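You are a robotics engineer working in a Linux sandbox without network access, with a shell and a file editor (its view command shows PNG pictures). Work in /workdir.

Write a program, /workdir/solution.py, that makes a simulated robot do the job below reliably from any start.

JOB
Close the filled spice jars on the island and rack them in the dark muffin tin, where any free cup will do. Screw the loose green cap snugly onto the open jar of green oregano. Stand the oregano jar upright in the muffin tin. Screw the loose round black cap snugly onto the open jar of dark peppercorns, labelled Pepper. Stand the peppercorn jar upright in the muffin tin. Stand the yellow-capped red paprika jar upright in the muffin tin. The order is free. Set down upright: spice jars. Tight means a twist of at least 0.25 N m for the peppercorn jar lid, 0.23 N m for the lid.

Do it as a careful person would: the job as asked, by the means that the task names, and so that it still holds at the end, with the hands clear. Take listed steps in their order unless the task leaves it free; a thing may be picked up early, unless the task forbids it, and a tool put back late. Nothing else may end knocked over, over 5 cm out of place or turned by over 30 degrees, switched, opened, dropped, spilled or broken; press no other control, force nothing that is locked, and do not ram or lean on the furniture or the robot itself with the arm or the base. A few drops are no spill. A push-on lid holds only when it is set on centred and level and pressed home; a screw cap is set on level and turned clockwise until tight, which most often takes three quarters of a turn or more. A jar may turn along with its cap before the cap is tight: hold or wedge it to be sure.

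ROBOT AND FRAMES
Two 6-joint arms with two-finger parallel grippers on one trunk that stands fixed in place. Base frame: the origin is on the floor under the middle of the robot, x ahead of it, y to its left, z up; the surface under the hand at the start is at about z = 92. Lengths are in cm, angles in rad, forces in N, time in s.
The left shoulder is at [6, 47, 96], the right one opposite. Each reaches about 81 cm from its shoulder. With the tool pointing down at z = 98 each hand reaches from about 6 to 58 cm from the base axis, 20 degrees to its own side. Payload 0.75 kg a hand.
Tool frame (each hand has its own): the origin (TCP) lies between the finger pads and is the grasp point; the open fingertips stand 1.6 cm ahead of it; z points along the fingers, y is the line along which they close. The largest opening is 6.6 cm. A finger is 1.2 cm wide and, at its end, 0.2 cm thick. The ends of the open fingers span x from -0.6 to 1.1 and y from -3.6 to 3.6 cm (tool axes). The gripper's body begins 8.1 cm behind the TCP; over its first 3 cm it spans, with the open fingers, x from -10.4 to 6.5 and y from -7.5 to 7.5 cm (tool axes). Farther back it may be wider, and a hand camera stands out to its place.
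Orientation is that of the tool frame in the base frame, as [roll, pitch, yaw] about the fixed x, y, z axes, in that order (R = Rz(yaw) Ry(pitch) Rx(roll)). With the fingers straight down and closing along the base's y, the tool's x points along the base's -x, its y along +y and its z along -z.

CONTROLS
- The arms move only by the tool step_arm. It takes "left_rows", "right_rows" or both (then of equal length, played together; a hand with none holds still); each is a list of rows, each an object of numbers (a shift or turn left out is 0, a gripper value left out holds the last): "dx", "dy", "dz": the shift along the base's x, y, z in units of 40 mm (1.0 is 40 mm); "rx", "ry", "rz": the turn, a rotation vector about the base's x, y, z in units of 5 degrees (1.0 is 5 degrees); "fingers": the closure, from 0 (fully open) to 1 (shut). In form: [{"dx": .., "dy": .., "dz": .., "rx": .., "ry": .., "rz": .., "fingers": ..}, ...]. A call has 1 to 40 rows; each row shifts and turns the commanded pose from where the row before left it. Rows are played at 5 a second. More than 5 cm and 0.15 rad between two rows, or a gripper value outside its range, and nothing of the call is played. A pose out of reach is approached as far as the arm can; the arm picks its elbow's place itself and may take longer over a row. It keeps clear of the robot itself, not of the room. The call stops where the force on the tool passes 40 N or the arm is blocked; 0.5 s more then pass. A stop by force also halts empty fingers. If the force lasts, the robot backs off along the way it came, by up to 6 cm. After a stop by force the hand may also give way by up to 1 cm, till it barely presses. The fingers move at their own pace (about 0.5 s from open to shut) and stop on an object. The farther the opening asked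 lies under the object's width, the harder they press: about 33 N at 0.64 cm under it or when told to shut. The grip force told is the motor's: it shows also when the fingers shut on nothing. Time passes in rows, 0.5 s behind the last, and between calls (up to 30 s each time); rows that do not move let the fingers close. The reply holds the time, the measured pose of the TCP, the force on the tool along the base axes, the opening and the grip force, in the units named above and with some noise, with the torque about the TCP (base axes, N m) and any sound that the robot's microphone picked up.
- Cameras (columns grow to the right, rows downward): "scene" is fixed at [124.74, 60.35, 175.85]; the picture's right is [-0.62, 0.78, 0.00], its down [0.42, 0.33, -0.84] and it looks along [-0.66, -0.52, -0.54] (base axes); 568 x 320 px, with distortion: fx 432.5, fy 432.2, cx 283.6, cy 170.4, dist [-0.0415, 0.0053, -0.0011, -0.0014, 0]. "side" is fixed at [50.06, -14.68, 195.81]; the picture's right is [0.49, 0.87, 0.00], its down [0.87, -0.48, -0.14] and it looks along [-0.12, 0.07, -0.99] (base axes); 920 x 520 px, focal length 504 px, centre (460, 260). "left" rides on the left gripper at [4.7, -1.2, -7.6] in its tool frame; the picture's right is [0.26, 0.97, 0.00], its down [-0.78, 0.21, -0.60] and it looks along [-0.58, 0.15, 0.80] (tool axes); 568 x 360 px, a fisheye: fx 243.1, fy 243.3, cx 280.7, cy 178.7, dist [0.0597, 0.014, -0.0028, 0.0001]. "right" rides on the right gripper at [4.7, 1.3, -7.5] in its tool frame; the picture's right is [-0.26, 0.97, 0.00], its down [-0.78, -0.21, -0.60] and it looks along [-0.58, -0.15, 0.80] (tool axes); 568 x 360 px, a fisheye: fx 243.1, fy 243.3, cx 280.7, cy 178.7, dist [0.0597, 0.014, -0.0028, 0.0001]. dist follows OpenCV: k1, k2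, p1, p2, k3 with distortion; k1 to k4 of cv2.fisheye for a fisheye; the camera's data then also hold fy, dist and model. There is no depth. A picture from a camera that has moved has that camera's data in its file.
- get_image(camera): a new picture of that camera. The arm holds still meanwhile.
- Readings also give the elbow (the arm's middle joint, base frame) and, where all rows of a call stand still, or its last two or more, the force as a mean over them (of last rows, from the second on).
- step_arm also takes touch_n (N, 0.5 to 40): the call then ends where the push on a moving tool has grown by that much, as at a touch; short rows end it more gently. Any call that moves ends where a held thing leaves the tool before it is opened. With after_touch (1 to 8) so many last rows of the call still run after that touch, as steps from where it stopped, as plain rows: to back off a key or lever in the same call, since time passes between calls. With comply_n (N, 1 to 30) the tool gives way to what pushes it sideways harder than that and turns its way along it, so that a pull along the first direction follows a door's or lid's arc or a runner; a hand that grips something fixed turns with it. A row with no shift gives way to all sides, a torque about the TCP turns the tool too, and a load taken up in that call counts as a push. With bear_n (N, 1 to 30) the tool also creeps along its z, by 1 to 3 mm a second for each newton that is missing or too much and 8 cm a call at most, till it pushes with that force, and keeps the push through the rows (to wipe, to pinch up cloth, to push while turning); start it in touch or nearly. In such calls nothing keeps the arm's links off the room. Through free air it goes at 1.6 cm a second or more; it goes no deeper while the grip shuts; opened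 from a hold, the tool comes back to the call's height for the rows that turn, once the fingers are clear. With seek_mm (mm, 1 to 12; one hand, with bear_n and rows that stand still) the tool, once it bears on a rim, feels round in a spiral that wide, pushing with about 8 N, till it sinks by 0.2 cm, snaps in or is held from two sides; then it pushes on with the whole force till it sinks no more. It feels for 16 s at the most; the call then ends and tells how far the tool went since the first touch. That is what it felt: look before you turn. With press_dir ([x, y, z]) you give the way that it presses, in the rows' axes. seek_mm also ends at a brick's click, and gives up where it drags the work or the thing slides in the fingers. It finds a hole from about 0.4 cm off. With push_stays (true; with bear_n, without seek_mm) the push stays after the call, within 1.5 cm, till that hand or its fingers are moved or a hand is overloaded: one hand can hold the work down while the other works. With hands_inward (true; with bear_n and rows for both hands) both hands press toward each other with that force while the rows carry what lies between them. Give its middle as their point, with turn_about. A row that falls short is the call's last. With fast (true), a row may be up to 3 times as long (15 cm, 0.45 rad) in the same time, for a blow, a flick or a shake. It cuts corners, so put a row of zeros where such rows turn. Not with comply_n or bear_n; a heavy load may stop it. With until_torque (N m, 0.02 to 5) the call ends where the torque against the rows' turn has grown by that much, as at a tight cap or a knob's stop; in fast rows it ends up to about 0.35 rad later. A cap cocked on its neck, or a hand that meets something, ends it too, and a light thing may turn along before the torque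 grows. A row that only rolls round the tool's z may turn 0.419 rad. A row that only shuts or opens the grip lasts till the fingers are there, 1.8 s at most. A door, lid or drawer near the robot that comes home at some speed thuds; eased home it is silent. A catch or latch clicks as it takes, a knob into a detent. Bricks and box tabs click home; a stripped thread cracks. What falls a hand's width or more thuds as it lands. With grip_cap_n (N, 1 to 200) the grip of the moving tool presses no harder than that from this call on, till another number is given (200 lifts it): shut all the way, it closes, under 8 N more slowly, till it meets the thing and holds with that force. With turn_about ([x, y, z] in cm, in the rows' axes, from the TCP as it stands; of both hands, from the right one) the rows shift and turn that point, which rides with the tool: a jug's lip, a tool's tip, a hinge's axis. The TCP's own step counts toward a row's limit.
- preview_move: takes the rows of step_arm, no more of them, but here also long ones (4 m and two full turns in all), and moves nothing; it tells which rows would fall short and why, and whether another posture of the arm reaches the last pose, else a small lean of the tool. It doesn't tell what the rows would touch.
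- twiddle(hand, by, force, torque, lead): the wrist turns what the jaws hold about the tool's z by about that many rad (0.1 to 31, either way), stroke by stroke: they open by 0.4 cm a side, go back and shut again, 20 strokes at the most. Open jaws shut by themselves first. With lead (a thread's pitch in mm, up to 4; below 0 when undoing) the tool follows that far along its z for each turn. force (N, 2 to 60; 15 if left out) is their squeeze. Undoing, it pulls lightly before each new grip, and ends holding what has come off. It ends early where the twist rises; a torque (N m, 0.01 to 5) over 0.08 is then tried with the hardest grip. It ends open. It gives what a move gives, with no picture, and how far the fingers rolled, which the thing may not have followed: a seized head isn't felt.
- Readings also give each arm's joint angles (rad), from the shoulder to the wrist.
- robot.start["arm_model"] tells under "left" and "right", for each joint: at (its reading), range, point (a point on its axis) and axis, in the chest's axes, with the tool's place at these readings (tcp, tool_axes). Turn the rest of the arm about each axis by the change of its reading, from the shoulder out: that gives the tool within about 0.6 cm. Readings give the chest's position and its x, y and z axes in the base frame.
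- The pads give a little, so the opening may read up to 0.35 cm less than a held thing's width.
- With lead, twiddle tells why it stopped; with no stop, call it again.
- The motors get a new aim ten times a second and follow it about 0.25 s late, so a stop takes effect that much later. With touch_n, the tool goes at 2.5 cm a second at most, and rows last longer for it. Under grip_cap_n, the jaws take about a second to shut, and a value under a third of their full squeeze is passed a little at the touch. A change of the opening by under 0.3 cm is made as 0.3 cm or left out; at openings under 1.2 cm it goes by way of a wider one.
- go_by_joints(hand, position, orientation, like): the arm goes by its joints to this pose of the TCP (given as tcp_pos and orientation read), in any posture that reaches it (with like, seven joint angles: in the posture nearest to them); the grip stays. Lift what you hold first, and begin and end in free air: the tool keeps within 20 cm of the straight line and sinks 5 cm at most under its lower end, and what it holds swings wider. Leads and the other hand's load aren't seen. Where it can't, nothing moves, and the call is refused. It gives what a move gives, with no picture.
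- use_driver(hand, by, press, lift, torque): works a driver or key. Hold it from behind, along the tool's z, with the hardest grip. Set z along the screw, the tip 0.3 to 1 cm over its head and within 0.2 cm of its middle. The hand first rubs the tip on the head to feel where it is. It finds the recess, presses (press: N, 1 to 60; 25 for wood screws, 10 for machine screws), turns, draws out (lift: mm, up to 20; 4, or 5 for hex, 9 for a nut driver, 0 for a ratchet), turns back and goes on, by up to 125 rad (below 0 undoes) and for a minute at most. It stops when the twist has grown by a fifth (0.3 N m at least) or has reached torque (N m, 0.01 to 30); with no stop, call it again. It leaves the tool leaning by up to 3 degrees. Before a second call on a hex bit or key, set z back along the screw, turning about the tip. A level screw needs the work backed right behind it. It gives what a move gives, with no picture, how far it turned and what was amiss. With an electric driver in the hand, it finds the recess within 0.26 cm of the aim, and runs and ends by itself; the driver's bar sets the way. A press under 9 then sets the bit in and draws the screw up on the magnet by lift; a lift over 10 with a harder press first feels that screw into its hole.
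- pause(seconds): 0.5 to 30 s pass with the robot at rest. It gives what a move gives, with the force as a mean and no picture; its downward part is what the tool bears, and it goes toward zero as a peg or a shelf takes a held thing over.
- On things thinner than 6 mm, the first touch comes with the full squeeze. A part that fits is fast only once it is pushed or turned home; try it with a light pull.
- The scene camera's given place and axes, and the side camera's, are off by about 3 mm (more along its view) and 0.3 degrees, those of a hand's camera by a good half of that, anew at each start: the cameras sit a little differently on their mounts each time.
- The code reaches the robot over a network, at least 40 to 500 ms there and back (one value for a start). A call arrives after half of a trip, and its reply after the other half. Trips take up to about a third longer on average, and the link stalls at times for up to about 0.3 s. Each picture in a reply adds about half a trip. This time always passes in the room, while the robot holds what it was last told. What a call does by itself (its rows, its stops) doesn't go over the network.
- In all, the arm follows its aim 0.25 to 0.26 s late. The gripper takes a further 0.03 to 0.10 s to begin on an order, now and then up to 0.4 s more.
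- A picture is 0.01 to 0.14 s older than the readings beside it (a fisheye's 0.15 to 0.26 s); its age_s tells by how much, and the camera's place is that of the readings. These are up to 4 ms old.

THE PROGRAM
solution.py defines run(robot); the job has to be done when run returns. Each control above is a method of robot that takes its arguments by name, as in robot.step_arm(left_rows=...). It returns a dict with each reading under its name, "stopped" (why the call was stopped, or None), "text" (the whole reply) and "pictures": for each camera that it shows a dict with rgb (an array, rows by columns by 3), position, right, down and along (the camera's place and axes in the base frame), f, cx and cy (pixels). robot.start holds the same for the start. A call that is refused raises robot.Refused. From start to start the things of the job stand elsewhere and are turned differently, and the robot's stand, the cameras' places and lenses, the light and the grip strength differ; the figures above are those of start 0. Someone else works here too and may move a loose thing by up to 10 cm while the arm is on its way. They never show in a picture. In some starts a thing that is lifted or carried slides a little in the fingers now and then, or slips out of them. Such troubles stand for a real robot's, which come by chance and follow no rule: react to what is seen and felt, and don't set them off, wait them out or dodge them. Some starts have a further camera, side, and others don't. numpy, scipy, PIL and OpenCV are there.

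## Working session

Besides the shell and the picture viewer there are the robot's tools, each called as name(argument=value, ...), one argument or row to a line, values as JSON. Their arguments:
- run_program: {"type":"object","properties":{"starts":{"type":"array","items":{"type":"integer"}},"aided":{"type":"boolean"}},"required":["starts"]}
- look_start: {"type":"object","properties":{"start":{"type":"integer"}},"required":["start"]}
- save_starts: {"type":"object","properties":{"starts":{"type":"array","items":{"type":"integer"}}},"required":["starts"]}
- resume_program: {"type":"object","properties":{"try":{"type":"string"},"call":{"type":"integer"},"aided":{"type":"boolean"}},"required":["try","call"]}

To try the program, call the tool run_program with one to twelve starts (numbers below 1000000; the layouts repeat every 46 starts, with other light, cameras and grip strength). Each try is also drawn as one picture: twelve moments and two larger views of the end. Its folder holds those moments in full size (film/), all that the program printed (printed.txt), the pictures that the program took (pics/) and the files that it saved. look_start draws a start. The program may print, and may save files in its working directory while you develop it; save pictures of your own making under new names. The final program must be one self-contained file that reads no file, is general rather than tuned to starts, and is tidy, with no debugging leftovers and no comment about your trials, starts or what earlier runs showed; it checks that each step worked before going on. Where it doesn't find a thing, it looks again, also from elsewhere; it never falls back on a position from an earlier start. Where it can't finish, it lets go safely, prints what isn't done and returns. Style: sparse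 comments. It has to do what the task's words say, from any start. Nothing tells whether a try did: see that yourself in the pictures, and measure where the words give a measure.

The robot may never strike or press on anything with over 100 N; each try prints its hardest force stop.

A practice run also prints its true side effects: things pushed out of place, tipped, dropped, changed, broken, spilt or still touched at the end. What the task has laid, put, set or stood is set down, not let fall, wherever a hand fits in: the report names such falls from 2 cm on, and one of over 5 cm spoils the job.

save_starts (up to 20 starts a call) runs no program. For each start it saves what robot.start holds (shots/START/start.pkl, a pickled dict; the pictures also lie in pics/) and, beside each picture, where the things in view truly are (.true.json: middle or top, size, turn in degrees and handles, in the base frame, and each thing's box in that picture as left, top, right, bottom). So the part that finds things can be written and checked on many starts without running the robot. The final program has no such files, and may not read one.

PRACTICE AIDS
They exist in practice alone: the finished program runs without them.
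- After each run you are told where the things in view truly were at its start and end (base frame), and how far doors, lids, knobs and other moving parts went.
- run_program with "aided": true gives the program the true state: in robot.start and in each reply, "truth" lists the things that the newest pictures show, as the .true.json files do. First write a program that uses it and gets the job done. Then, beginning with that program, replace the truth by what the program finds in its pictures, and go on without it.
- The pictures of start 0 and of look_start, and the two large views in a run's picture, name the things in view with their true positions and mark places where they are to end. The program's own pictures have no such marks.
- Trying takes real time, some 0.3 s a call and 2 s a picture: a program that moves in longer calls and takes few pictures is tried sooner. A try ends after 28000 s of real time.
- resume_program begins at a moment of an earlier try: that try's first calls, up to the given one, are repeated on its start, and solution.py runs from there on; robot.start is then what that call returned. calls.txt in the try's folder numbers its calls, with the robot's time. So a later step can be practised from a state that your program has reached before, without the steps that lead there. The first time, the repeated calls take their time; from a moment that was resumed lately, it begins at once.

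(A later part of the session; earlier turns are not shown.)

run_program(
  starts=[1,2,3,6,7,9],
  aided=true,
)

```text
start 1: the program ran to its end; ended at 158 s after 87 calls; force stops 2, the hardest at 40 N; side effects: spice is still touched; picture: runs/019_start1/film.png
truly, at the start (base frame, cm): spice jar middle [43.1, 15.5, 97.0], turned -89.0 degrees; muffin tin middle [65.5, 15.9, 93.6], turned 85.0 degrees; peppercorn jar middle [38.0, -0.7, 98.1], turned -164.0 degrees; spice jar middle [47.4, -13.0, 97.0], turned 46.0 degrees; grill dial middle [60.7, -51.3, 97.3], turned to 0.0 degrees (shut 0.0, open 230.0); lid middle [47.4, -13.0, 101.4], turned 46.0 degrees; middle island drawer middle [46.4, -33.0, 77.6], slid to 0.0 (shut 0.0, open 37.0)
truly, at the end (base frame, cm): spice jar middle [43.1, 15.5, 97.0], turned -89.0 degrees; muffin tin middle [65.5, 15.9, 93.6], turned 85.0 degrees; peppercorn jar middle [38.0, -0.7, 98.1], turned -164.0 degrees; spice jar middle [52.1, 0.5, 107.0], turned 52.0 degrees; lid middle [52.6, 1.0, 111.4], turned 52.0 degrees; peppercorn jar lid middle [35.0, 7.6, 93.1], turned -90.0 degrees; lid middle [35.0, 21.6, 92.9], turned -90.0 degrees; left island drawer middle [46.4, 21.0, 77.6], slid to 0.0 (shut 0.0, open 37.0); chicken thigh middle [74.8, -34.1, 106.5]; small bowl middle [91.6, -10.8, 95.7], turned -90.0 degrees
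truly, parts that move: grill dial turns from 0 (shut) to 230 (open) degrees: 0 at the start, 0 to 0 on the way, 0 at the end; middle island drawer slides from 0 (shut) to 370 (open) mm: 0 at the start, 0 to 0 on the way, 0 at the end; left island drawer slides from 0 (shut) to 370 (open) mm: 0 at the start, 0 to 0 on the way, 0 at the end
#50 papR36=2    #69 step_arm stops so far: 1, the hardest at 40 N
   #69 step_arm stopped in row 1 (right hand): the force on the tool passed its limit at 40 N (the readings are from after the stop); the commanded pose is now the measured one
   #70 step_arm stops so far: 1, the hardest at 40 N
   #71 step_arm stops so far: 1, the hardest at 40 N
   #72 step_arm stops so far: 1, the hardest at 40 N
   #73 step_arm stops so far: 2, the hardest at 40 N
   #73 step_arm stopped in row 3 (right hand): the force on the tool passed its limit at 40 N (the readings are from after the stop); the commanded pose is now the measured one
!#73 Setback: the right arm was stopped: stopped in row 3 (right hand): the force on the tool passed its limit at 40 N (the readings are from after the stop); the commanded pose is now the measured one.
   #74 step_arm stops so far: 2, the hardest at 40 N
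   #75 step_arm stops so far: 2, the hardest at 40 N
!#75 Setback: there is no place for the paprika jar.
   #76 step_arm stops so far: 2, the hardest at 40 N
   #77 step_arm stops so far: 2, the hardest at 40 N
!#77 Setback: there is no place for the paprika jar.
   #78 step_arm stops so far: 2, the hardest at 40 N
   #79 step_arm stops so far: 2, the hardest at 40 N
!#79 Setback: there is no place for the paprika jar.
   #80 step_arm stops so far: 2, the hardest at 40 N
   #81 step_arm stops so far: 2, the hardest at 40 N
!#81 Setback: there is no place for the paprika jar.
   #82 step_arm stops so far: 2, the hardest at 40 N
   #83 step_arm stops so far: 2, the hardest at 40 N
!#83 Setback: there is no place for the paprika jar.
   #84 step_arm stops so far: 2, the hardest at 40 N
   #85 step_arm stops so far: 2, the hardest at 40 N
!#85 Setback: there is no place for the paprika jar.
   #86 step_arm stops so far: 2, the hardest at 40 N
   #87 step_arm stops so far: 2, the hardest at 40 N
!#87 Setback: there is no place for the paprika jar.
calls 88 pictures 19 cpu 16

start 2: the program ran to its end; ended at 270 s after 133 calls; force stops 0; side effects: none; picture: runs/019_start2/film.png
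truly, at the start (base frame, cm): spice jar middle [39.5, 25.3, 97.0], turned -154.0 degrees; muffin tin middle [71.7, 14.6, 93.6], turned -97.0 degrees; peppercorn jar middle [48.3, 9.0, 98.1], turned 76.0 degrees; spice jar middle [37.3, -12.3, 97.0], turned -70.0 degrees; lid middle [40.0, 17.1, 92.9], turned -90.0 degrees; peppercorn jar lid middle [40.0, 3.1, 93.1], turned -90.0 degrees; lid middle [37.3, -12.3, 101.4], turned -70.0 degrees; grill dial middle [65.7, -36.3, 97.3], turned to 0.0 degrees (shut 0.0, open 230.0)
truly, at the end (base frame, cm): spice jar middle [37.5, 24.0, 97.0], turned 64.0 degrees; muffin tin middle [71.7, 14.6, 93.6], turned -97.0 degrees; peppercorn jar middle [48.3, 9.0, 98.1], turned 76.0 degrees; spice jar middle [73.1, 26.5, 97.4], turned -31.0 degrees; lid middle [37.5, 24.0, 101.7], turned 116.0 degrees; peppercorn jar lid middle [40.0, 3.1, 93.1], turned -90.0 degrees; lid middle [73.1, 26.5, 101.8], turned -31.0 degrees; left island drawer middle [51.4, 36.0, 77.6], slid to 0.0 (shut 0.0, open 37.0)
truly, parts that move: grill dial turns from 0 (shut) to 230 (open) degrees: 0 at the start, 0 to 0 on the way, 0 at the end; middle island drawer slides from 0 (shut) to 370 (open) mm: 0 at the start, 0 to 0 on the way, 0 at the end; left island drawer slides from 0 (shut) to 370 (open) mm: 0 at the start, 0 to 0 on the way, 0 at the end
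#58 papL36=10 #82 Clore !#133 Setback: no free way for the left arm.
!#133 Setback: no free way for the left arm.
!#133 Setback: no free way for the left arm.
!#133 Setback: no free way for the left arm.
!#133 Setback: no free way for the left arm.
!#133 Setback: no free way for the left arm.
!#133 Setback: no free way for the left arm.
!#133 Setback: no free way for the left arm.
calls 134 pictures 25 cpu 14

start 3: the program ran to its end; ended at 573 s after 348 calls; force stops 0; side effects: none; picture: runs/019_start3/film.png
truly, at the start (base frame, cm): spice jar middle [35.4, 4.3, 97.0], turned -125.0 degrees; muffin tin middle [65.3, 10.7, 93.6], turned 73.0 degrees; peppercorn jar middle [43.2, 4.2, 98.1], turned -97.0 degrees; spice jar middle [34.4, -20.4, 97.0], turned -65.0 degrees; lid middle [34.4, -20.4, 101.4], turned -65.0 degrees; lid middle [35.0, 11.1, 92.9], turned -90.0 degrees; peppercorn jar lid middle [35.0, -2.9, 93.1], turned -90.0 degrees; middle island drawer middle [46.4, -23.0, 77.6], slid to 0.0 (shut 0.0, open 37.0)
truly, at the end (base frame, cm): spice jar middle [68.8, 22.3, 97.4], turned 136.0 degrees; muffin tin middle [65.3, 10.7, 93.6], turned 73.0 degrees; peppercorn jar middle [38.9, -13.7, 98.1], turned 161.0 degrees; spice jar middle [64.0, 7.0, 97.4], turned -33.0 degrees; peppercorn jar lid middle [38.9, -13.7, 103.7], turned -62.0 degrees; lid middle [64.0, 7.0, 101.8], turned -33.0 degrees; middle island drawer middle [46.4, -23.0, 77.6], slid to 0.0 (shut 0.0, open 37.0); grill dial middle [60.7, -41.3, 97.3], turned to 0.0 degrees (shut 0.0, open 230.0); chicken thigh middle [74.8, -24.1, 106.5]; chicken drumstick middle [74.1, -35.2, 106.6]
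truly, parts that move: middle island drawer slides from 0 (shut) to 370 (open) mm: 0 at the start, 0 to 0 on the way, 0 at the end; grill dial turns from 0 (shut) to 230 (open) degrees: 0 at the start, 0 to 0 on the way, 0 at the end; left island drawer slides from 0 (shut) to 370 (open) mm: 0 at the start, 0 to 0 on the way, 0 at the end
#50 papL26=4 #81 oreL60>30,18 #103 Clore #144 Tlore #215 oreL36=10 #245 pepR48>38,-12 #266 Crpep !#348 Setback: no free way for the right arm.
!#348 Setback: no free way for the right arm.
!#348 Setback: no free way for the right arm.
!#348 Setback: no free way for the right arm.
!#348 Setback: no free way for the right arm.
!#348 Setback: no free way for the right arm.
!#348 Setback: no free way for the right arm.
!#348 Setback: no free way for the right arm.
calls 349 pictures 38 cpu 17

start 6: the program ran to its end; ended at 187 s after 107 calls; force stops 0; side effects: spice/cap is still touched; picture: runs/019_start6/film.png
truly, at the start (base frame, cm): spice jar middle [36.8, 11.6, 97.0], turned 116.0 degrees; muffin tin middle [62.0, -4.0, 93.6], turned -90.0 degrees; peppercorn jar middle [39.6, -5.1, 98.1], turned -37.0 degrees; spice jar middle [40.4, -29.8, 97.0], turned -116.0 degrees; peppercorn jar lid middle [35.0, -12.0, 93.1], turned -90.0 degrees; lid middle [35.0, 2.0, 92.9], turned -90.0 degrees; lid middle [40.4, -29.8, 101.4], turned -116.0 degrees; left island drawer middle [46.4, 21.0, 77.6], slid to 0.0 (shut 0.0, open 37.0)
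truly, at the end (base frame, cm): spice jar middle [36.8, 11.6, 97.0], turned 116.0 degrees; muffin tin middle [62.0, -4.0, 93.6], turned -90.0 degrees; peppercorn jar middle [39.6, -5.1, 98.1], turned -37.0 degrees; spice jar middle [61.9, -8.1, 97.4], turned -102.0 degrees; lid middle [31.9, 6.9, 105.0], turned -90.0 degrees; peppercorn jar lid middle [35.0, -12.0, 93.1], turned -90.0 degrees; lid middle [61.9, -8.1, 101.8], turned -102.0 degrees; left island drawer middle [46.4, 21.0, 77.6], slid to 0.0 (shut 0.0, open 37.0); grill dial middle [60.7, -51.3, 97.3], turned to 0.0 degrees (shut 0.0, open 230.0)
truly, parts that move: left island drawer slides from 0 (shut) to 370 (open) mm: 0 at the start, 0 to 0 on the way, 0 at the end; grill dial turns from 0 (shut) to 230 (open) degrees: 0 at the start, 0 to 0 on the way, 0 at the end; middle island drawer slides from 0 (shut) to 370 (open) mm: 0 at the start, 0 to 0 on the way, 0 at the end
#50 papR36=4 #79 Clore !#93 Setback: no free way for the left arm.
!#95 Setback: there is no place for the green cap.
!#97 Setback: there is no place for the green cap.
!#99 Setback: there is no place for the green cap.
!#101 Setback: there is no place for the green cap.
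!#103 Setback: there is no place for the green cap.
!#105 Setback: there is no place for the green cap.
!#107 Setback: there is no place for the green cap.
calls 108 pictures 21 cpu 20

start 7: the program ran to its end; ended at 1110 s after 543 calls; force stops 2, the hardest at 41 N; side effects: spice tipped; peppercorn jar is still touched; spice was dropped, not set down; spice jar was let fall 11 cm into its place; picture: runs/019_start7/film.png
truly, at the start (base frame, cm): spice jar middle [46.3, 17.7, 97.0], turned -46.0 degrees; muffin tin middle [71.5, 16.0, 93.6], turned -96.0 degrees; peppercorn jar middle [51.2, 10.5, 98.1], turned 73.0 degrees; spice jar middle [33.7, -9.9, 97.0], turned 54.0 degrees; lid middle [40.0, 17.6, 92.9], turned -90.0 degrees; peppercorn jar lid middle [40.0, 3.6, 93.1], turned -90.0 degrees; lid middle [33.7, -9.9, 101.4], turned 54.0 degrees; grill dial middle [65.7, -36.3, 97.3], turned to 0.0 degrees (shut 0.0, open 230.0)
truly, at the end (base frame, cm): spice jar middle [46.3, 17.7, 97.0], turned -46.0 degrees; muffin tin middle [71.5, 16.0, 93.6], turned -96.0 degrees; peppercorn jar middle [36.3, 8.9, 98.2], turned 84.0 degrees; spice jar middle [34.5, -18.6, 94.2], turned -159.0 degrees; peppercorn jar lid middle [40.0, 3.6, 93.1], turned -90.0 degrees; lid middle [40.9, 16.1, 92.9], turned -91.0 degrees; lid middle [36.1, -22.7, 94.2], turned -159.0 degrees; middle island drawer middle [51.4, -18.0, 77.6], slid to 0.0 (shut 0.0, open 37.0)
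truly, parts that move: grill dial turns from 0 (shut) to 230 (open) degrees: 0 at the start, 0 to 0 on the way, 0 at the end; left island drawer slides from 0 (shut) to 370 (open) mm: 0 at the start, 0 to 0 on the way, 0 at the end; middle island drawer slides from 0 (shut) to 370 (open) mm: 0 at the start, 0 to 0 on the way, 0 at the end
  #499 pause stops so far: 2, the hardest at 41 N
   #501 step_arm stops so far: 2, the hardest at 41 N
   #502 pause stops so far: 2, the hardest at 41 N
   #504 step_arm stops so far: 2, the hardest at 41 N
   #505 step_arm stops so far: 2, the hardest at 41 N
   #506 step_arm stops so far: 2, the hardest at 41 N
   #507 step_arm stops so far: 2, the hardest at 41 N
   #508 step_arm stops so far: 2, the hardest at 41 N
   #509 step_arm stops so far: 2, the hardest at 41 N
   #510 step_arm stops so far: 2, the hardest at 41 N
   #511 step_arm stops so far: 2, the hardest at 41 N
   #512 step_arm stops so far: 2, the hardest at 41 N
   #513 step_arm stops so far: 2, the hardest at 41 N
   #514 step_arm stops so far: 2, the hardest at 41 N
   #515 step_arm stops so far: 2, the hardest at 41 N
   #516 step_arm stops so far: 2, the hardest at 41 N
   #517 step_arm stops so far: 2, the hardest at 41 N
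   #518 step_arm stops so far: 2, the hardest at 41 N
   #519 step_arm stops so far: 2, the hardest at 41 N
   #520 step_arm stops so far: 2, the hardest at 41 N
   #521 step_arm stops so far: 2, the hardest at 41 N
   #522 step_arm stops so far: 2, the hardest at 41 N
   #523 step_arm stops so far: 2, the hardest at 41 N
!#523 Setback: the peppercorn jar found no footing.
   #524 step_arm stops so far: 2, the hardest at 41 N
   #525 step_arm stops so far: 2, the hardest at 41 N
   #526 step_arm stops so far: 2, the hardest at 41 N
   #527 step_arm stops so far: 2, the hardest at 41 N
   #528 step_arm stops so far: 2, the hardest at 41 N
   #529 step_arm stops so far: 2, the hardest at 41 N
   #530 step_arm stops so far: 2, the hardest at 41 N
   #531 step_arm stops so far: 2, the hardest at 41 N
   #532 step_arm stops so far: 2, the hardest at 41 N
   #533 step_arm stops so far: 2, the hardest at 41 N
!#533 Setback: the peppercorn jar found no footing.
   #534 step_arm stops so far: 2, the hardest at 41 N
   #535 step_arm stops so far: 2, the hardest at 41 N
   #536 step_arm stops so far: 2, the hardest at 41 N
   #537 step_arm stops so far: 2, the hardest at 41 N
   #538 step_arm stops so far: 2, the hardest at 41 N
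   #539 step_arm stops so far: 2, the hardest at 41 N
   #540 step_arm stops so far: 2, the hardest at 41 N
   #541 step_arm stops so far: 2, the hardest at 41 N
   #542 step_arm stops so far: 2, the hardest at 41 N
   #543 step_arm stops so far: 2, the hardest at 41 N
!#543 Setback: the peppercorn jar found no footing.
calls 544 pictures 83 cpu 35

start 9: the program ran to its end; ended at 242 s after 152 calls; force stops 0; side effects: none; picture: runs/019_start9/film.png
truly, at the start (base frame, cm): spice jar middle [42.4, 11.1, 97.0], turned -142.0 degrees; muffin tin middle [62.0, -5.3, 93.6], turned -90.0 degrees; peppercorn jar middle [44.1, -6.1, 98.1], turned -168.0 degrees; spice jar middle [36.1, -26.3, 97.0], turned 50.0 degrees; lid middle [36.1, -26.3, 101.4], turned 50.0 degrees; peppercorn jar lid middle [35.0, -13.3, 93.1], turned -90.0 degrees; lid middle [35.0, 0.7, 92.9], turned -90.0 degrees; left island drawer middle [46.4, 21.0, 77.6], slid to 0.0 (shut 0.0, open 37.0)
truly, at the end (base frame, cm): spice jar middle [39.7, 14.4, 97.0], turned 123.0 degrees; muffin tin middle [62.1, -5.3, 93.6], turned -90.0 degrees; peppercorn jar middle [44.1, -6.1, 98.1], turned -168.0 degrees; spice jar middle [62.3, -9.3, 97.4], turned 50.0 degrees; lid middle [39.7, 14.4, 101.6], turned -99.0 degrees; peppercorn jar lid middle [35.0, -13.3, 93.1], turned -90.0 degrees; lid middle [62.3, -9.3, 101.8], turned 50.0 degrees; grill dial middle [60.7, -51.3, 97.3], turned to 0.0 degrees (shut 0.0, open 230.0)
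truly, parts that move: left island drawer slides from 0 (shut) to 370 (open) mm: 0 at the start, 0 to 0 on the way, 0 at the end; grill dial turns from 0 (shut) to 230 (open) degrees: 0 at the start, 0 to 0 on the way, 0 at the end; middle island drawer slides from 0 (shut) to 370 (open) mm: 0 at the start, 0 to 0 on the way, 0 at the end
#50 papR36=4 #81 oreL60>40,14 #100 Clore !#152 Setback: no free way for the left arm.
!#152 Setback: no free way for the left arm.
!#152 Setback: no free way for the left arm.
!#152 Setback: no free way for the left arm.
!#152 Setback: no free way for the left arm.
!#152 Setback: no free way for the left arm.
!#152 Setback: no free way for the left arm.
!#152 Setback: no free way for the left arm.
calls 153 pictures 25 cpu 14
```

```bash
cd /workdir; python dev/events.py $(cd runs; ls -d 019_*)
```

```text
019_start1
019_start2
  #70 SLIDE spijar-12 left [1.8 2.2 0.5] [2.2 1.6 1.5] tilt 1 1 z 101.0 open 4.09
  #70 SLIDE lidlid-12 left [-1.9  2.5 -1.9] [-1.5  2.1 -1. ] tilt 1 1 z 105.5 open 4.09
  #107 SLIDE spijar25 left [-0.1  0.9  7. ] [-0.1  0.8  6.5] tilt 0 0 z 97.0 open 3.81
  #115 SLIDE spijar25 left [0.1 0.8 7.1] [-0.5  0.8  7.4] tilt 0 0 z 97.0 open 3.81
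  #117 SLIDE spijar25 left [-0.4  1.   7.6] [-0.1  0.7  7.3] tilt 0 0 z 97.0 open 3.81
  #124 SLIDE spijar25 left [-0.2  0.9  7.2] [-0.1  0.7  6.6] tilt 0 0 z 97.0 open 3.81
  #125 SLIDE lidlid17 left [-0.4  0.1  0.6] [-0.5  0.1  0.6] tilt 0 5 z 102.7 open 3.81
  #126 SLIDE spijar25 left [-0.3  0.7  6.3] [-0.2  0.6  5.4] tilt 2 0 z 97.0 open 3.81
  #127 SLIDE lidlid17 left [-0.4  0.   0.6] [-0.4  0.1  0.5] tilt 7 0 z 101.7 open 3.81
  #130 SLIDE lidlid17 left [-0.4  0.1  0.5] [ 0.7 -0.2  0. ] tilt 0 14 z 101.8 open 3.81
  #130 SLIDE spijar25 left [-0.4  0.6  5.3] [ 0.2 -0.6  4.7] tilt 0 14 z 97.2 open 3.81
  #132 DROP spijar25 [38.5 24.7 97.3] [37.9 24.1 97.1] tilt 13 4 L [ 39.7  24.7 102. ] R [ 28.2 -57.3 117.7]
  #132 DROP lidlid17 [ 39.3  25.4 101.8] [ 38.2  24.1 101.8] tilt 13 4 L [ 39.7  24.7 102. ] R [ 28.2 -57.3 117.7]
  #133 MOVE lidlid17 [ 38.2  24.1 101.8] [ 37.5  24.  101.7] tilt 4 0 L [ 40.9  24.9 108.2] R [ 28.2 -57.3 117.7]
019_start3
  #68 SLIDE lidlid-20 left [-1.8 -0.7 -1.1] [-2.2 -1.  -1.2] tilt 2 1 z 107.0 open 3.98
  #75 SLIDE muftin10 left [6.5 3.7 2.3] [5.7 3.5 1.6] tilt 0 0 z 93.6 open 3.96
  #76 SLIDE muftin10 left [5.7 3.5 1.6] [5.4 3.5 1.3] tilt 0 0 z 93.6 open 3.96
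  #136 SLIDE spijar4 left [-0.5 -0.6  7.2] [-0.3 -0.5  6.3] tilt 1 0 z 97.0 open 3.74
  #136 SLIDE lidlid11 left [-0.2 -0.5  1.4] [-0.3 -0.5  1.2] tilt 1 13 z 102.1 open 3.74
  #137 SLIDE lidlid11 left [-0.3 -0.5  1.2] [-0.3 -0.5  1.1] tilt 13 2 z 101.8 open 3.74
  #140 SLIDE lidlid11 left [-0.3 -0.5  1.1] [0.5 0.6 1. ] tilt 1 3 z 101.7 open 3.74
  #140 SLIDE spijar4 left [-0.5 -0.5  5.9] [0.4 0.6 5.6] tilt 1 3 z 97.1 open 3.74
  #234 SLIDE spijar4 left [ 1.6 -0.1  1. ] [ 1.4 -0.5  1.1] tilt 0 1 z 101.3 open 4.14
  #234 SLIDE lidlid11 left [-2.  -0.4 -1.5] [-2.2 -0.9 -1.5] tilt 0 1 z 105.7 open 4.14
  #280 SLIDE peplid-2 right [-0.2 -0.2  1.3] [0.5 0.4 1.2] tilt 0 3 z 109.6 open 3.76
  #345 SLIDE peplid-2 right [0.5 0.4 1.2] [ 0.1 -0.3  1.1] tilt 0 7 z 103.8 open 3.76
  #345 SLIDE pepjar4 right [0.3 0.6 6.9] [-0.5 -0.5  6.6] tilt 0 7 z 98.3 open 3.76
  #347 DROP pepjar4 [ 38.4 -13.3  98.7] [ 38.9 -13.7  98.1] tilt 6 0 L [ 28.9  57.3 117.7] R [ 37.9 -12.5 105.4]
  #347 DROP peplid-2 [ 37.9 -12.9 104.3] [ 38.9 -13.7 103.7] tilt 6 0 L [ 28.9  57.3 117.7] R [ 37.9 -12.5 105.4]
019_start6
  #74 SLIDE muftin-4 right [3.5 3.  5.7] [3.4 3.  5.2] tilt 0 0 z 93.6 open 4.09
019_start7
  #62 DROP spijar-9 [34.1 -9.8 98.7] [ 35.7 -18.1  94.2] tilt 2 90 L [ 35.3 -10.  110.8] R [ 27.6 -58.  117. ]
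  #62 DROP lidlid-9 [ 34.2  -9.9 103.2] [ 37.3 -22.3  94.2] tilt 2 90 L [ 35.3 -10.  110.8] R [ 27.6 -58.  117. ]
  #63 MOVE lidlid-9 [ 37.3 -22.3  94.2] [ 36.1 -22.7  94.2] tilt 90 90 L [ 28.2  57.5 117.2] R [ 27.7 -58.  117. ]
  #63 MOVE spijar-9 [ 35.7 -18.1  94.2] [ 34.5 -18.6  94.2] tilt 90 90 L [ 28.2  57.5 117.2] R [ 27.7 -58.  117. ]
  #118 SLIDE lidlid17 left [ 0.3 -0.2  6.1] [ 0.6 -0.5  3.5] tilt 0 0 z 92.9 open 0.0
  #119 SLIDE lidlid17 left [ 0.6 -0.5  3.5] [ 0.7 -0.6  2.6] tilt 0 0 z 92.9 open 0.0
  #258 SLIDE pepjar10 left [ 0.1 -0.4  0. ] [ 1.  -0.4  1.9] tilt 0 1 z 98.9 open 4.41
  #259 SLIDE pepjar10 left [ 1.  -0.4  1.9] [ 1.5 -0.4  2.3] tilt 1 4 z 98.3 open 4.41
  #267 SLIDE pepjar10 left [ 1.3 -0.4  2. ] [ 1.2 -0.5  1.5] tilt 0 0 z 98.1 open 4.38
  #268 SLIDE pepjar10 left [ 1.2 -0.5  1.5] [ 0.8 -0.4  0.9] tilt 0 0 z 98.1 open 4.41
  #270 SLIDE pepjar10 left [ 0.7 -0.4  0.5] [ 0.3 -0.4  0.1] tilt 0 0 z 98.1 open 4.41
  #271 SLIDE pepjar10 left [ 0.3 -0.4  0.1] [-0.  -0.4 -0.5] tilt 0 0 z 98.1 open 4.41
  #272 SLIDE pepjar10 left [-0.  -0.4 -0.5] [-0.5 -0.4 -1.5] tilt 0 0 z 98.1 open 4.38
  #273 SLIDE pepjar10 left [-0.5 -0.4 -1.5] [-0.9 -0.4 -2.3] tilt 0 0 z 98.1 open 4.41
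  #346 SLIDE pepjar10 left [ 0.2 -0.4  0. ] [ 0.4 -0.4  0.6] tilt 0 1 z 100.0 open 4.41
  #396 SLIDE pepjar10 left [ 0.2 -0.4  0.1] [ 0.7 -0.4  1.1] tilt 1 3 z 98.6 open 4.41
  #441 SLIDE pepjar10 left [ 0.1 -0.4  0. ] [ 0.8 -0.4  1.3] tilt 0 4 z 98.6 open 4.41
  #510 SLIDE pepjar10 left [ 0.1 -0.4  0.1] [ 1.4 -0.4  2.7] tilt 0 0 z 98.7 open 4.41
  #511 SLIDE pepjar10 left [ 1.4 -0.4  2.7] [ 0.4 -0.5  3.6] tilt 0 1 z 98.2 open 4.41
  #514 SLIDE pepjar10 left [ 0.5 -0.5  3.5] [ 0.1 -0.3  2.8] tilt 3 0 z 98.1 open 4.38
  #517 SLIDE pepjar10 left [-0.  -0.4  2.6] [-0.5 -0.3  1.7] tilt 0 0 z 98.1 open 4.38
  #518 SLIDE pepjar10 left [-0.5 -0.3  1.7] [-0.9 -0.3  1.1] tilt 0 0 z 98.1 open 4.44
  #519 SLIDE pepjar10 left [-0.9 -0.3  1.1] [-1.5 -0.4  0.1] tilt 0 0 z 98.1 open 4.41
  #520 SLIDE pepjar10 left [-1.5 -0.4  0.1] [-1.8 -0.4 -0.5] tilt 0 0 z 98.1 open 4.41
  #521 SLIDE pepjar10 left [-1.8 -0.4 -0.5] [-2.2 -0.4 -1.2] tilt 0 0 z 98.1 open 4.41
  #522 SLIDE pepjar10 left [-2.2 -0.4 -1.2] [-2.5 -0.3 -1.7] tilt 0 0 z 98.1 open 4.41
  #523 SLIDE pepjar10 left [-2.5 -0.3 -1.7] [-2.7 -0.4 -2.1] tilt 0 0 z 98.1 open 4.41
019_start9
  #74 SLIDE muftin-5 right [4.6 2.2 6. ] [4.2 2.3 5.3] tilt 0 0 z 93.6 open 4.11
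  #112 SLIDE lidlid0 left [-0.4 -0.5  0.6] [0.4 0.3 0.6] tilt 1 4 z 108.4 open 3.8
  #123 SLIDE spijar11 left [1.1 0.1 7.3] [0.7 0.1 7.7] tilt 0 0 z 97.0 open 3.8
  #125 SLIDE spijar11 left [0.6 0.2 7.8] [0.9 0.3 7. ] tilt 0 0 z 97.0 open 3.8
  #126 SLIDE spijar11 left [0.9 0.3 7. ] [0.9 0.3 6.5] tilt 0 0 z 97.0 open 3.8
  #134 SLIDE spijar11 left [1.1 0.  7.5] [0.5 0.4 7.6] tilt 0 0 z 97.0 open 3.8
  #140 SLIDE spijar11 left [0.5 0.2 7.5] [0.8 0.  7.8] tilt 0 0 z 97.0 open 3.8
  #141 SLIDE spijar11 left [0.8 0.  7.8] [0.5 0.3 7.6] tilt 0 0 z 97.0 open 3.8
  #143 SLIDE spijar11 left [0.7 0.1 7.6] [0.5 0.2 7.1] tilt 0 0 z 97.0 open 3.8
  #144 SLIDE spijar11 left [0.5 0.2 7.1] [0.7 0.3 6.5] tilt 0 0 z 97.0 open 3.8
  #145 SLIDE spijar11 left [0.7 0.3 6.5] [0.7 0.3 6. ] tilt 0 0 z 97.0 open 3.8
  #146 SLIDE spijar11 left [0.7 0.3 6. ] [0.6 0.3 5.4] tilt 0 0 z 97.0 open 3.8
  #149 SLIDE lidlid0 left [0.5 0.3 0.6] [-0.4 -0.3  0.6] tilt 0 1 z 101.7 open 3.8
  #149 SLIDE spijar11 left [0.6 0.2 5.4] [-0.6 -0.2  5.3] tilt 0 1 z 97.0 open 3.8
```

```bash
cd /workdir; ls; ls dev dev/src runs; wc -l dev/src/*; cat dev/src/1_base.py dev/src/2_arm.py
```

```text
dev
pics
runs
shots
solution.py
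start0
dev:
build.sh
cam.py
e1.py
e2.py
e3.py
e4.py
e5.py
e6.py
errfit.py
events.py
fing.py
fing2.py
grip.py
lag.py
lag2.py
lib0.py
lib1.py
logger.py
m1.png
m2.png
mlog.py
mont.py
plot.py
replay.py
sol.py
src
summ.py
summ2.py
t_cal.py
t_chroma.py
t_cls.py
t_cmd.py
t_crop.py
t_dbg.py
t_det.py
t_dry.py
t_ext.py
t_fit.py
t_geo.py
t_mask.py
t_pep.py
t_tin.py
t_x.py
tin1.py
tinfit.py
trace.py
x_a.py
x_b.py
x_c.py
x_look.py
x_survey.py

dev/src:
1_base.py
2_arm.py
3_view.py
4_tin.py
5_things.py
6_world.py
7_plan.py
8_eyes.py
9_job.py

runs:
004_start0
005_start0
006_start0
007_start0
008_start0
009_start0
010_start0
011_start0
011_start21
011_start22
011_start3
011_start31
011_start39
012_start0
012_start21
012_start22
012_start31
012_start39
013_start0
013_start12
013_start21
013_start5
014_start0
015_start0
016_start0
017_start0
018_start0
019_start1
019_start2
019_start3
019_start6
019_start7
019_start9
   73 dev/src/1_base.py
  184 dev/src/2_arm.py
  153 dev/src/3_view.py
  143 dev/src/4_tin.py
  190 dev/src/5_things.py
  143 dev/src/6_world.py
  219 dev/src/7_plan.py
  196 dev/src/8_eyes.py
  230 dev/src/9_job.py
 1531 total
"""Caps the two open spice jars and racks all three jars in the muffin tin. Lengths in cm, angles in rad."""
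import copy
import itertools
from dataclasses import dataclass, replace

import cv2
import numpy as np
from scipy import ndimage
from scipy.optimize import least_squares
from scipy.spatial import distance
from scipy.spatial.transform import Rotation

DEG = np.pi / 180
UP = np.array([0, 0, 1.])
DOWN = 90 * DEG
TABLE = 92.0


class Trouble(Exception):
    """A step did not work out."""


def rot(v):
    return Rotation.from_rotvec(v).as_matrix()


def rotvec(R):
    return Rotation.from_matrix(R).as_rotvec()


def rz(a):
    c, s = np.cos(a), np.sin(a)
    return np.array([[c, -s, 0], [s, c, 0], [0, 0, 1]])


def ry(a):
    c, s = np.cos(a), np.sin(a)
    return np.array([[c, 0, s], [0, 1, 0], [-s, 0, c]])


def wrap(a):
    return (a + np.pi) % (2 * np.pi) - np.pi


def norm(v):
    return np.linalg.norm(v, axis=-1)


def unit(v):
    return v / (norm(v)[..., None] + 1e-12)


def at(xy, z):
    return np.array([xy[0], xy[1], z], float)


def circle(n):
    a = np.arange(n) * 2 * np.pi / n
    return np.stack([np.cos(a), np.sin(a), 0 * a], 1)


def aim(heading, pitch, roll=0.0):
    """Tool axes for fingers that point along the heading, pitched below the horizon."""
    return rz(heading) @ ry(np.pi / 2 + pitch) @ rz(roll)


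def sample(image, uv):
    uv = np.asarray(uv, np.float32)
    flat = uv.reshape(-1, uv.shape[-2], 2)
    out = cv2.remap(image, flat, None, cv2.INTER_LINEAR, borderMode=cv2.BORDER_REPLICATE)
    return out.reshape(uv.shape[:-1] + image.shape[2:])


# ---------------------------------------------------------------- arms

# Joints: waist, shoulder, elbow, forearm roll, wrist pitch, tool roll.
JOINT_LOW = np.array([-3.0, -1.75, 0.55, -3.0, -1.75, -2.95])
JOINT_HIGH = np.array([3.0, 1.17, 2.95, 3.0, 2.15, 2.95])
PLAY = np.array([.002, .016, .006, .002, .004, .002])  # lag of a joint behind its aim, from friction
STIFFNESS = np.array([150, 130, 330, np.inf, 70, np.inf])  # N m per rad


class Link:
    """The robot's calls, with the newest readings."""

    def __init__(self, robot):
        self.robot = robot
        self.last = robot.start

    def call(self, name, **args):
        try:
            reply = getattr(self.robot, name)(**args)
        except self.robot.Refused as why:
            raise Trouble(f"{name} was refused: {why}")
        if "left_tcp_pos" in reply:
            self.last = reply
        return reply


class Arm:
    def __init__(self, link, name):
        self.link, self.name = link, name
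        model = link.last["arm_model"][name]
        points = np.array(model["point"])
        upper = points[3] - points[1]
        self.shoulder = points[1] + link.last["chest position"]
        self.lengths = norm(np.array([upper, points[5] - points[3], model["tcp"] - points[5]]))
        self.bend = np.arctan2(upper @ np.cross(model["axis"][1], UP), upper[2]) - model["at"][1]
        g = np.sign(model["axis"][0][2])
        self.signs = np.array([g, 1, 1, g, 1, g])
        self.side = np.sign(self.shoulder[1])
        self.zero = np.zeros(6)  # true minus read joint angles
        self.play = np.zeros(6)
        self.load = None

    def read(self, what):
        return np.array(self.link.last[f"{self.name}_{what}"], float)

    def opening(self):
        return float(self.read("opening"))

    def force(self):
        return self.read("mean force" if f"{self.name}_mean force" in self.link.last else "ft_force")

    def joints(self):
        return self.read("joint angles")[[0, 1, 3, 4, 5, 6]] * self.signs + self.zero

    def chain(self, q):
        """Elbow, wrist, TCP and tool axes."""
        waist = rz(q[0])
        elbow = self.shoulder + waist @ ry(q[1] + self.bend)[:, 2] * self.lengths[0]
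        fore = waist @ ry(q[1] + q[2])
        wrist = elbow + fore[:, 2] * self.lengths[1]
        R = fore @ rz(q[3]) @ ry(q[4]) @ rz(q[5])
        return elbow, wrist, wrist + R[:, 2] * self.lengths[2], R

    def pose(self, q=None):
        return self.chain(self.joints() if q is None else q)[2:]

    def solve(self, p, R):
        """Joint angles for a pose, with the forearm rolled least."""
        a, b, c = self.lengths
        w = p - R[:, 2] * c - self.shoulder
        d = np.clip(norm(w), 1, a + b - .01)
        q0 = np.arctan2(w[1], w[0])
        q1 = np.arccos(w[2] / norm(w)) - np.arccos((a * a + d * d - b * b) / (2 * a * d)) - self.bend
        q2 = np.arccos((d * d - a * a - b * b) / (2 * a * b)) + self.bend
        M = (rz(q0) @ ry(q1 + q2)).T @ R
        q3 = np.arctan(M[1, 2] * M[0, 2] / (M[0, 2] ** 2 + 1e-6))
        M = rz(-q3) @ M
        return np.array([q0, q1, q2, q3, np.arctan2(M[0, 2], M[2, 2]), np.arctan2(M[1, 0], M[1, 1])])

    @staticmethod
    def allows(q, slack=0.0):
        return bool(np.all(q > JOINT_LOW - slack * np.eye(6)[2]) and np.all(q < JOINT_HIGH))

    def heading(self, p):
        return np.arctan2(p[1] - self.shoulder[1], p[0] - self.shoulder[0])

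    def reach(self, p):
        return norm(np.asarray(p)[..., :2] - self.shoulder[:2])

    def polar(self, heading, radius, z):
        return at(self.shoulder[:2] + radius * np.array([np.cos(heading), np.sin(heading)]), z)

    def slack(self, limit=1):
        """How far the motors' aim lies from the joints, judged by the torque they spend."""
        q = self.joints()
        elbow, wrist, _, _ = self.chain(q)
        F, across = self.force() / 100, rz(q[0])[:, 1]
        about_shoulder = np.cross(wrist - self.shoulder, F)
        pitch_axis = (rz(q[0]) @ ry(q[1] + q[2]) @ rz(q[3]))[:, 1]
        torque = np.array([about_shoulder[2], about_shoulder @ across - .35, np.cross(wrist - elbow, F) @ across,
                           0, self.read("moment") @ pitch_axis, 0])
        return np.where(np.isfinite(STIFFNESS), np.clip(-torque / STIFFNESS, -limit * PLAY, limit * PLAY), self.play)

    def send(self, rows, **options):
        for i in range(0, len(rows), 40):
            reply = self.link.call("step_arm", **{f"{self.name}_rows": rows[i:i + 40]}, **options)
            if reply["stopped"]:
                return reply["stopped"]
        return None

    def row(self, q0, q1):
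        (a, A), (b, B) = self.pose(q0 - self.zero), self.pose(q1 - self.zero)
        values = [*(b - a) / 4, *rotvec(B @ A.T) / (5 * DEG)]
        return dict(zip(("dx", "dy", "dz", "rx", "ry", "rz"), map(float, values)))

    def follow(self, path, **options):
        """Plays joint waypoints, leading each joint by its play."""
        self.play = self.slack()
        q, rows = path[0], []
        for ahead in path[1:]:
            before = q + self.play
            self.play = np.clip(self.play + np.where(abs(ahead - q) > .0015, np.sign(ahead - q), 0), -PLAY, PLAY)
            q = ahead
            rows.append(self.row(before, q + self.play))
        return self.send(rows, **options)

    def line(self, start, end, step=2.0):
        (a, A), (b, B) = start, end
        turn = rotvec(B @ A.T)
        n = int(max(1, np.ceil(norm(b - a) / step), np.ceil(norm(turn) / .1)))
        return [self.solve(a + (b - a) * t, rot(turn * t) @ A) for t in np.linspace(0, 1, n + 1)]

    def sweep(self, q0, q1, rise=None, bulge=0):
        """Waypoints on an arc round the shoulder; with a rise, up first and down last."""
        (a, A), (b, B) = self.pose(q0), self.pose(q1)
        if rise is not None:
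            top = max(a[2], b[2]) + rise
            up, down = self.line((a, A), (at(a, top), A)), self.line((at(b, top), B), (b, B))
            return [q0] + up[1:-1] + self.sweep(up[-1], down[0], None, bulge) + down[1:]
        ends = np.array([[self.heading(p), self.reach(p), p[2]] for p in (a, b)])

        def waypoint(t):
            return (self.polar(*ends[0] + t * (ends[1] - ends[0]) + [0, bulge * np.sin(np.pi * t), 0]),
                    self.pose(q0 + t * (q1 - q0))[1])

        poses = [waypoint(t) for t in np.linspace(0, 1, 9)]
        step = 2.2 if self.load else 3
        n = 8 * max(max(norm(b - a) / step, norm(rotvec(B @ A.T)) / .115) for (a, A), (b, B) in zip(poses, poses[1:]))
        return [q0] + [self.solve(*waypoint(t)) for t in np.linspace(0, 1, int(n) + 2)[1:]]

    def drawn_in(self, p, R):
        """The pose itself, or if it is beyond an easy reach, the same drawn in towards the shoulder."""
        w = p - R[:, 2] * self.lengths[2] - self.shoulder
        excess = norm(w[:2]) - np.sqrt(max(58.6 ** 2 - w[2] ** 2, 0))
        return p - max(excess, 0) * at(unit(w[:2]), 0), R

    def rest(self):
        heading = self.side * 25 * DEG
        return self.polar(heading, 25, TABLE + 24), aim(heading, DOWN)

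    def park(self):
        self.follow(self.sweep(self.joints(), self.solve(*self.rest())))

    def move(self, p, R, step=2.0, **options):
        return self.follow(self.line(self.pose(), (p, R), step), **options)

    def settle(self, p, R, within=.13, tries=7):
        for _ in range(tries):
            a, A = self.pose()
            if norm(p - a) < within and norm(rotvec(R @ A.T)) < 4 * within * DEG:
                return
            self.move(p, R)

    def relax(self):
        """Brings the aim back to where the arm is, so that it neither creeps nor presses."""
        q = self.joints()
        self.send([self.row(q + self.slack(4), q), {}])
        self.play[:] = 0

    def fingers(self, closure, **options):
        self.send([{"fingers": float(closure)}, {}], **options)
        return self.opening()
```

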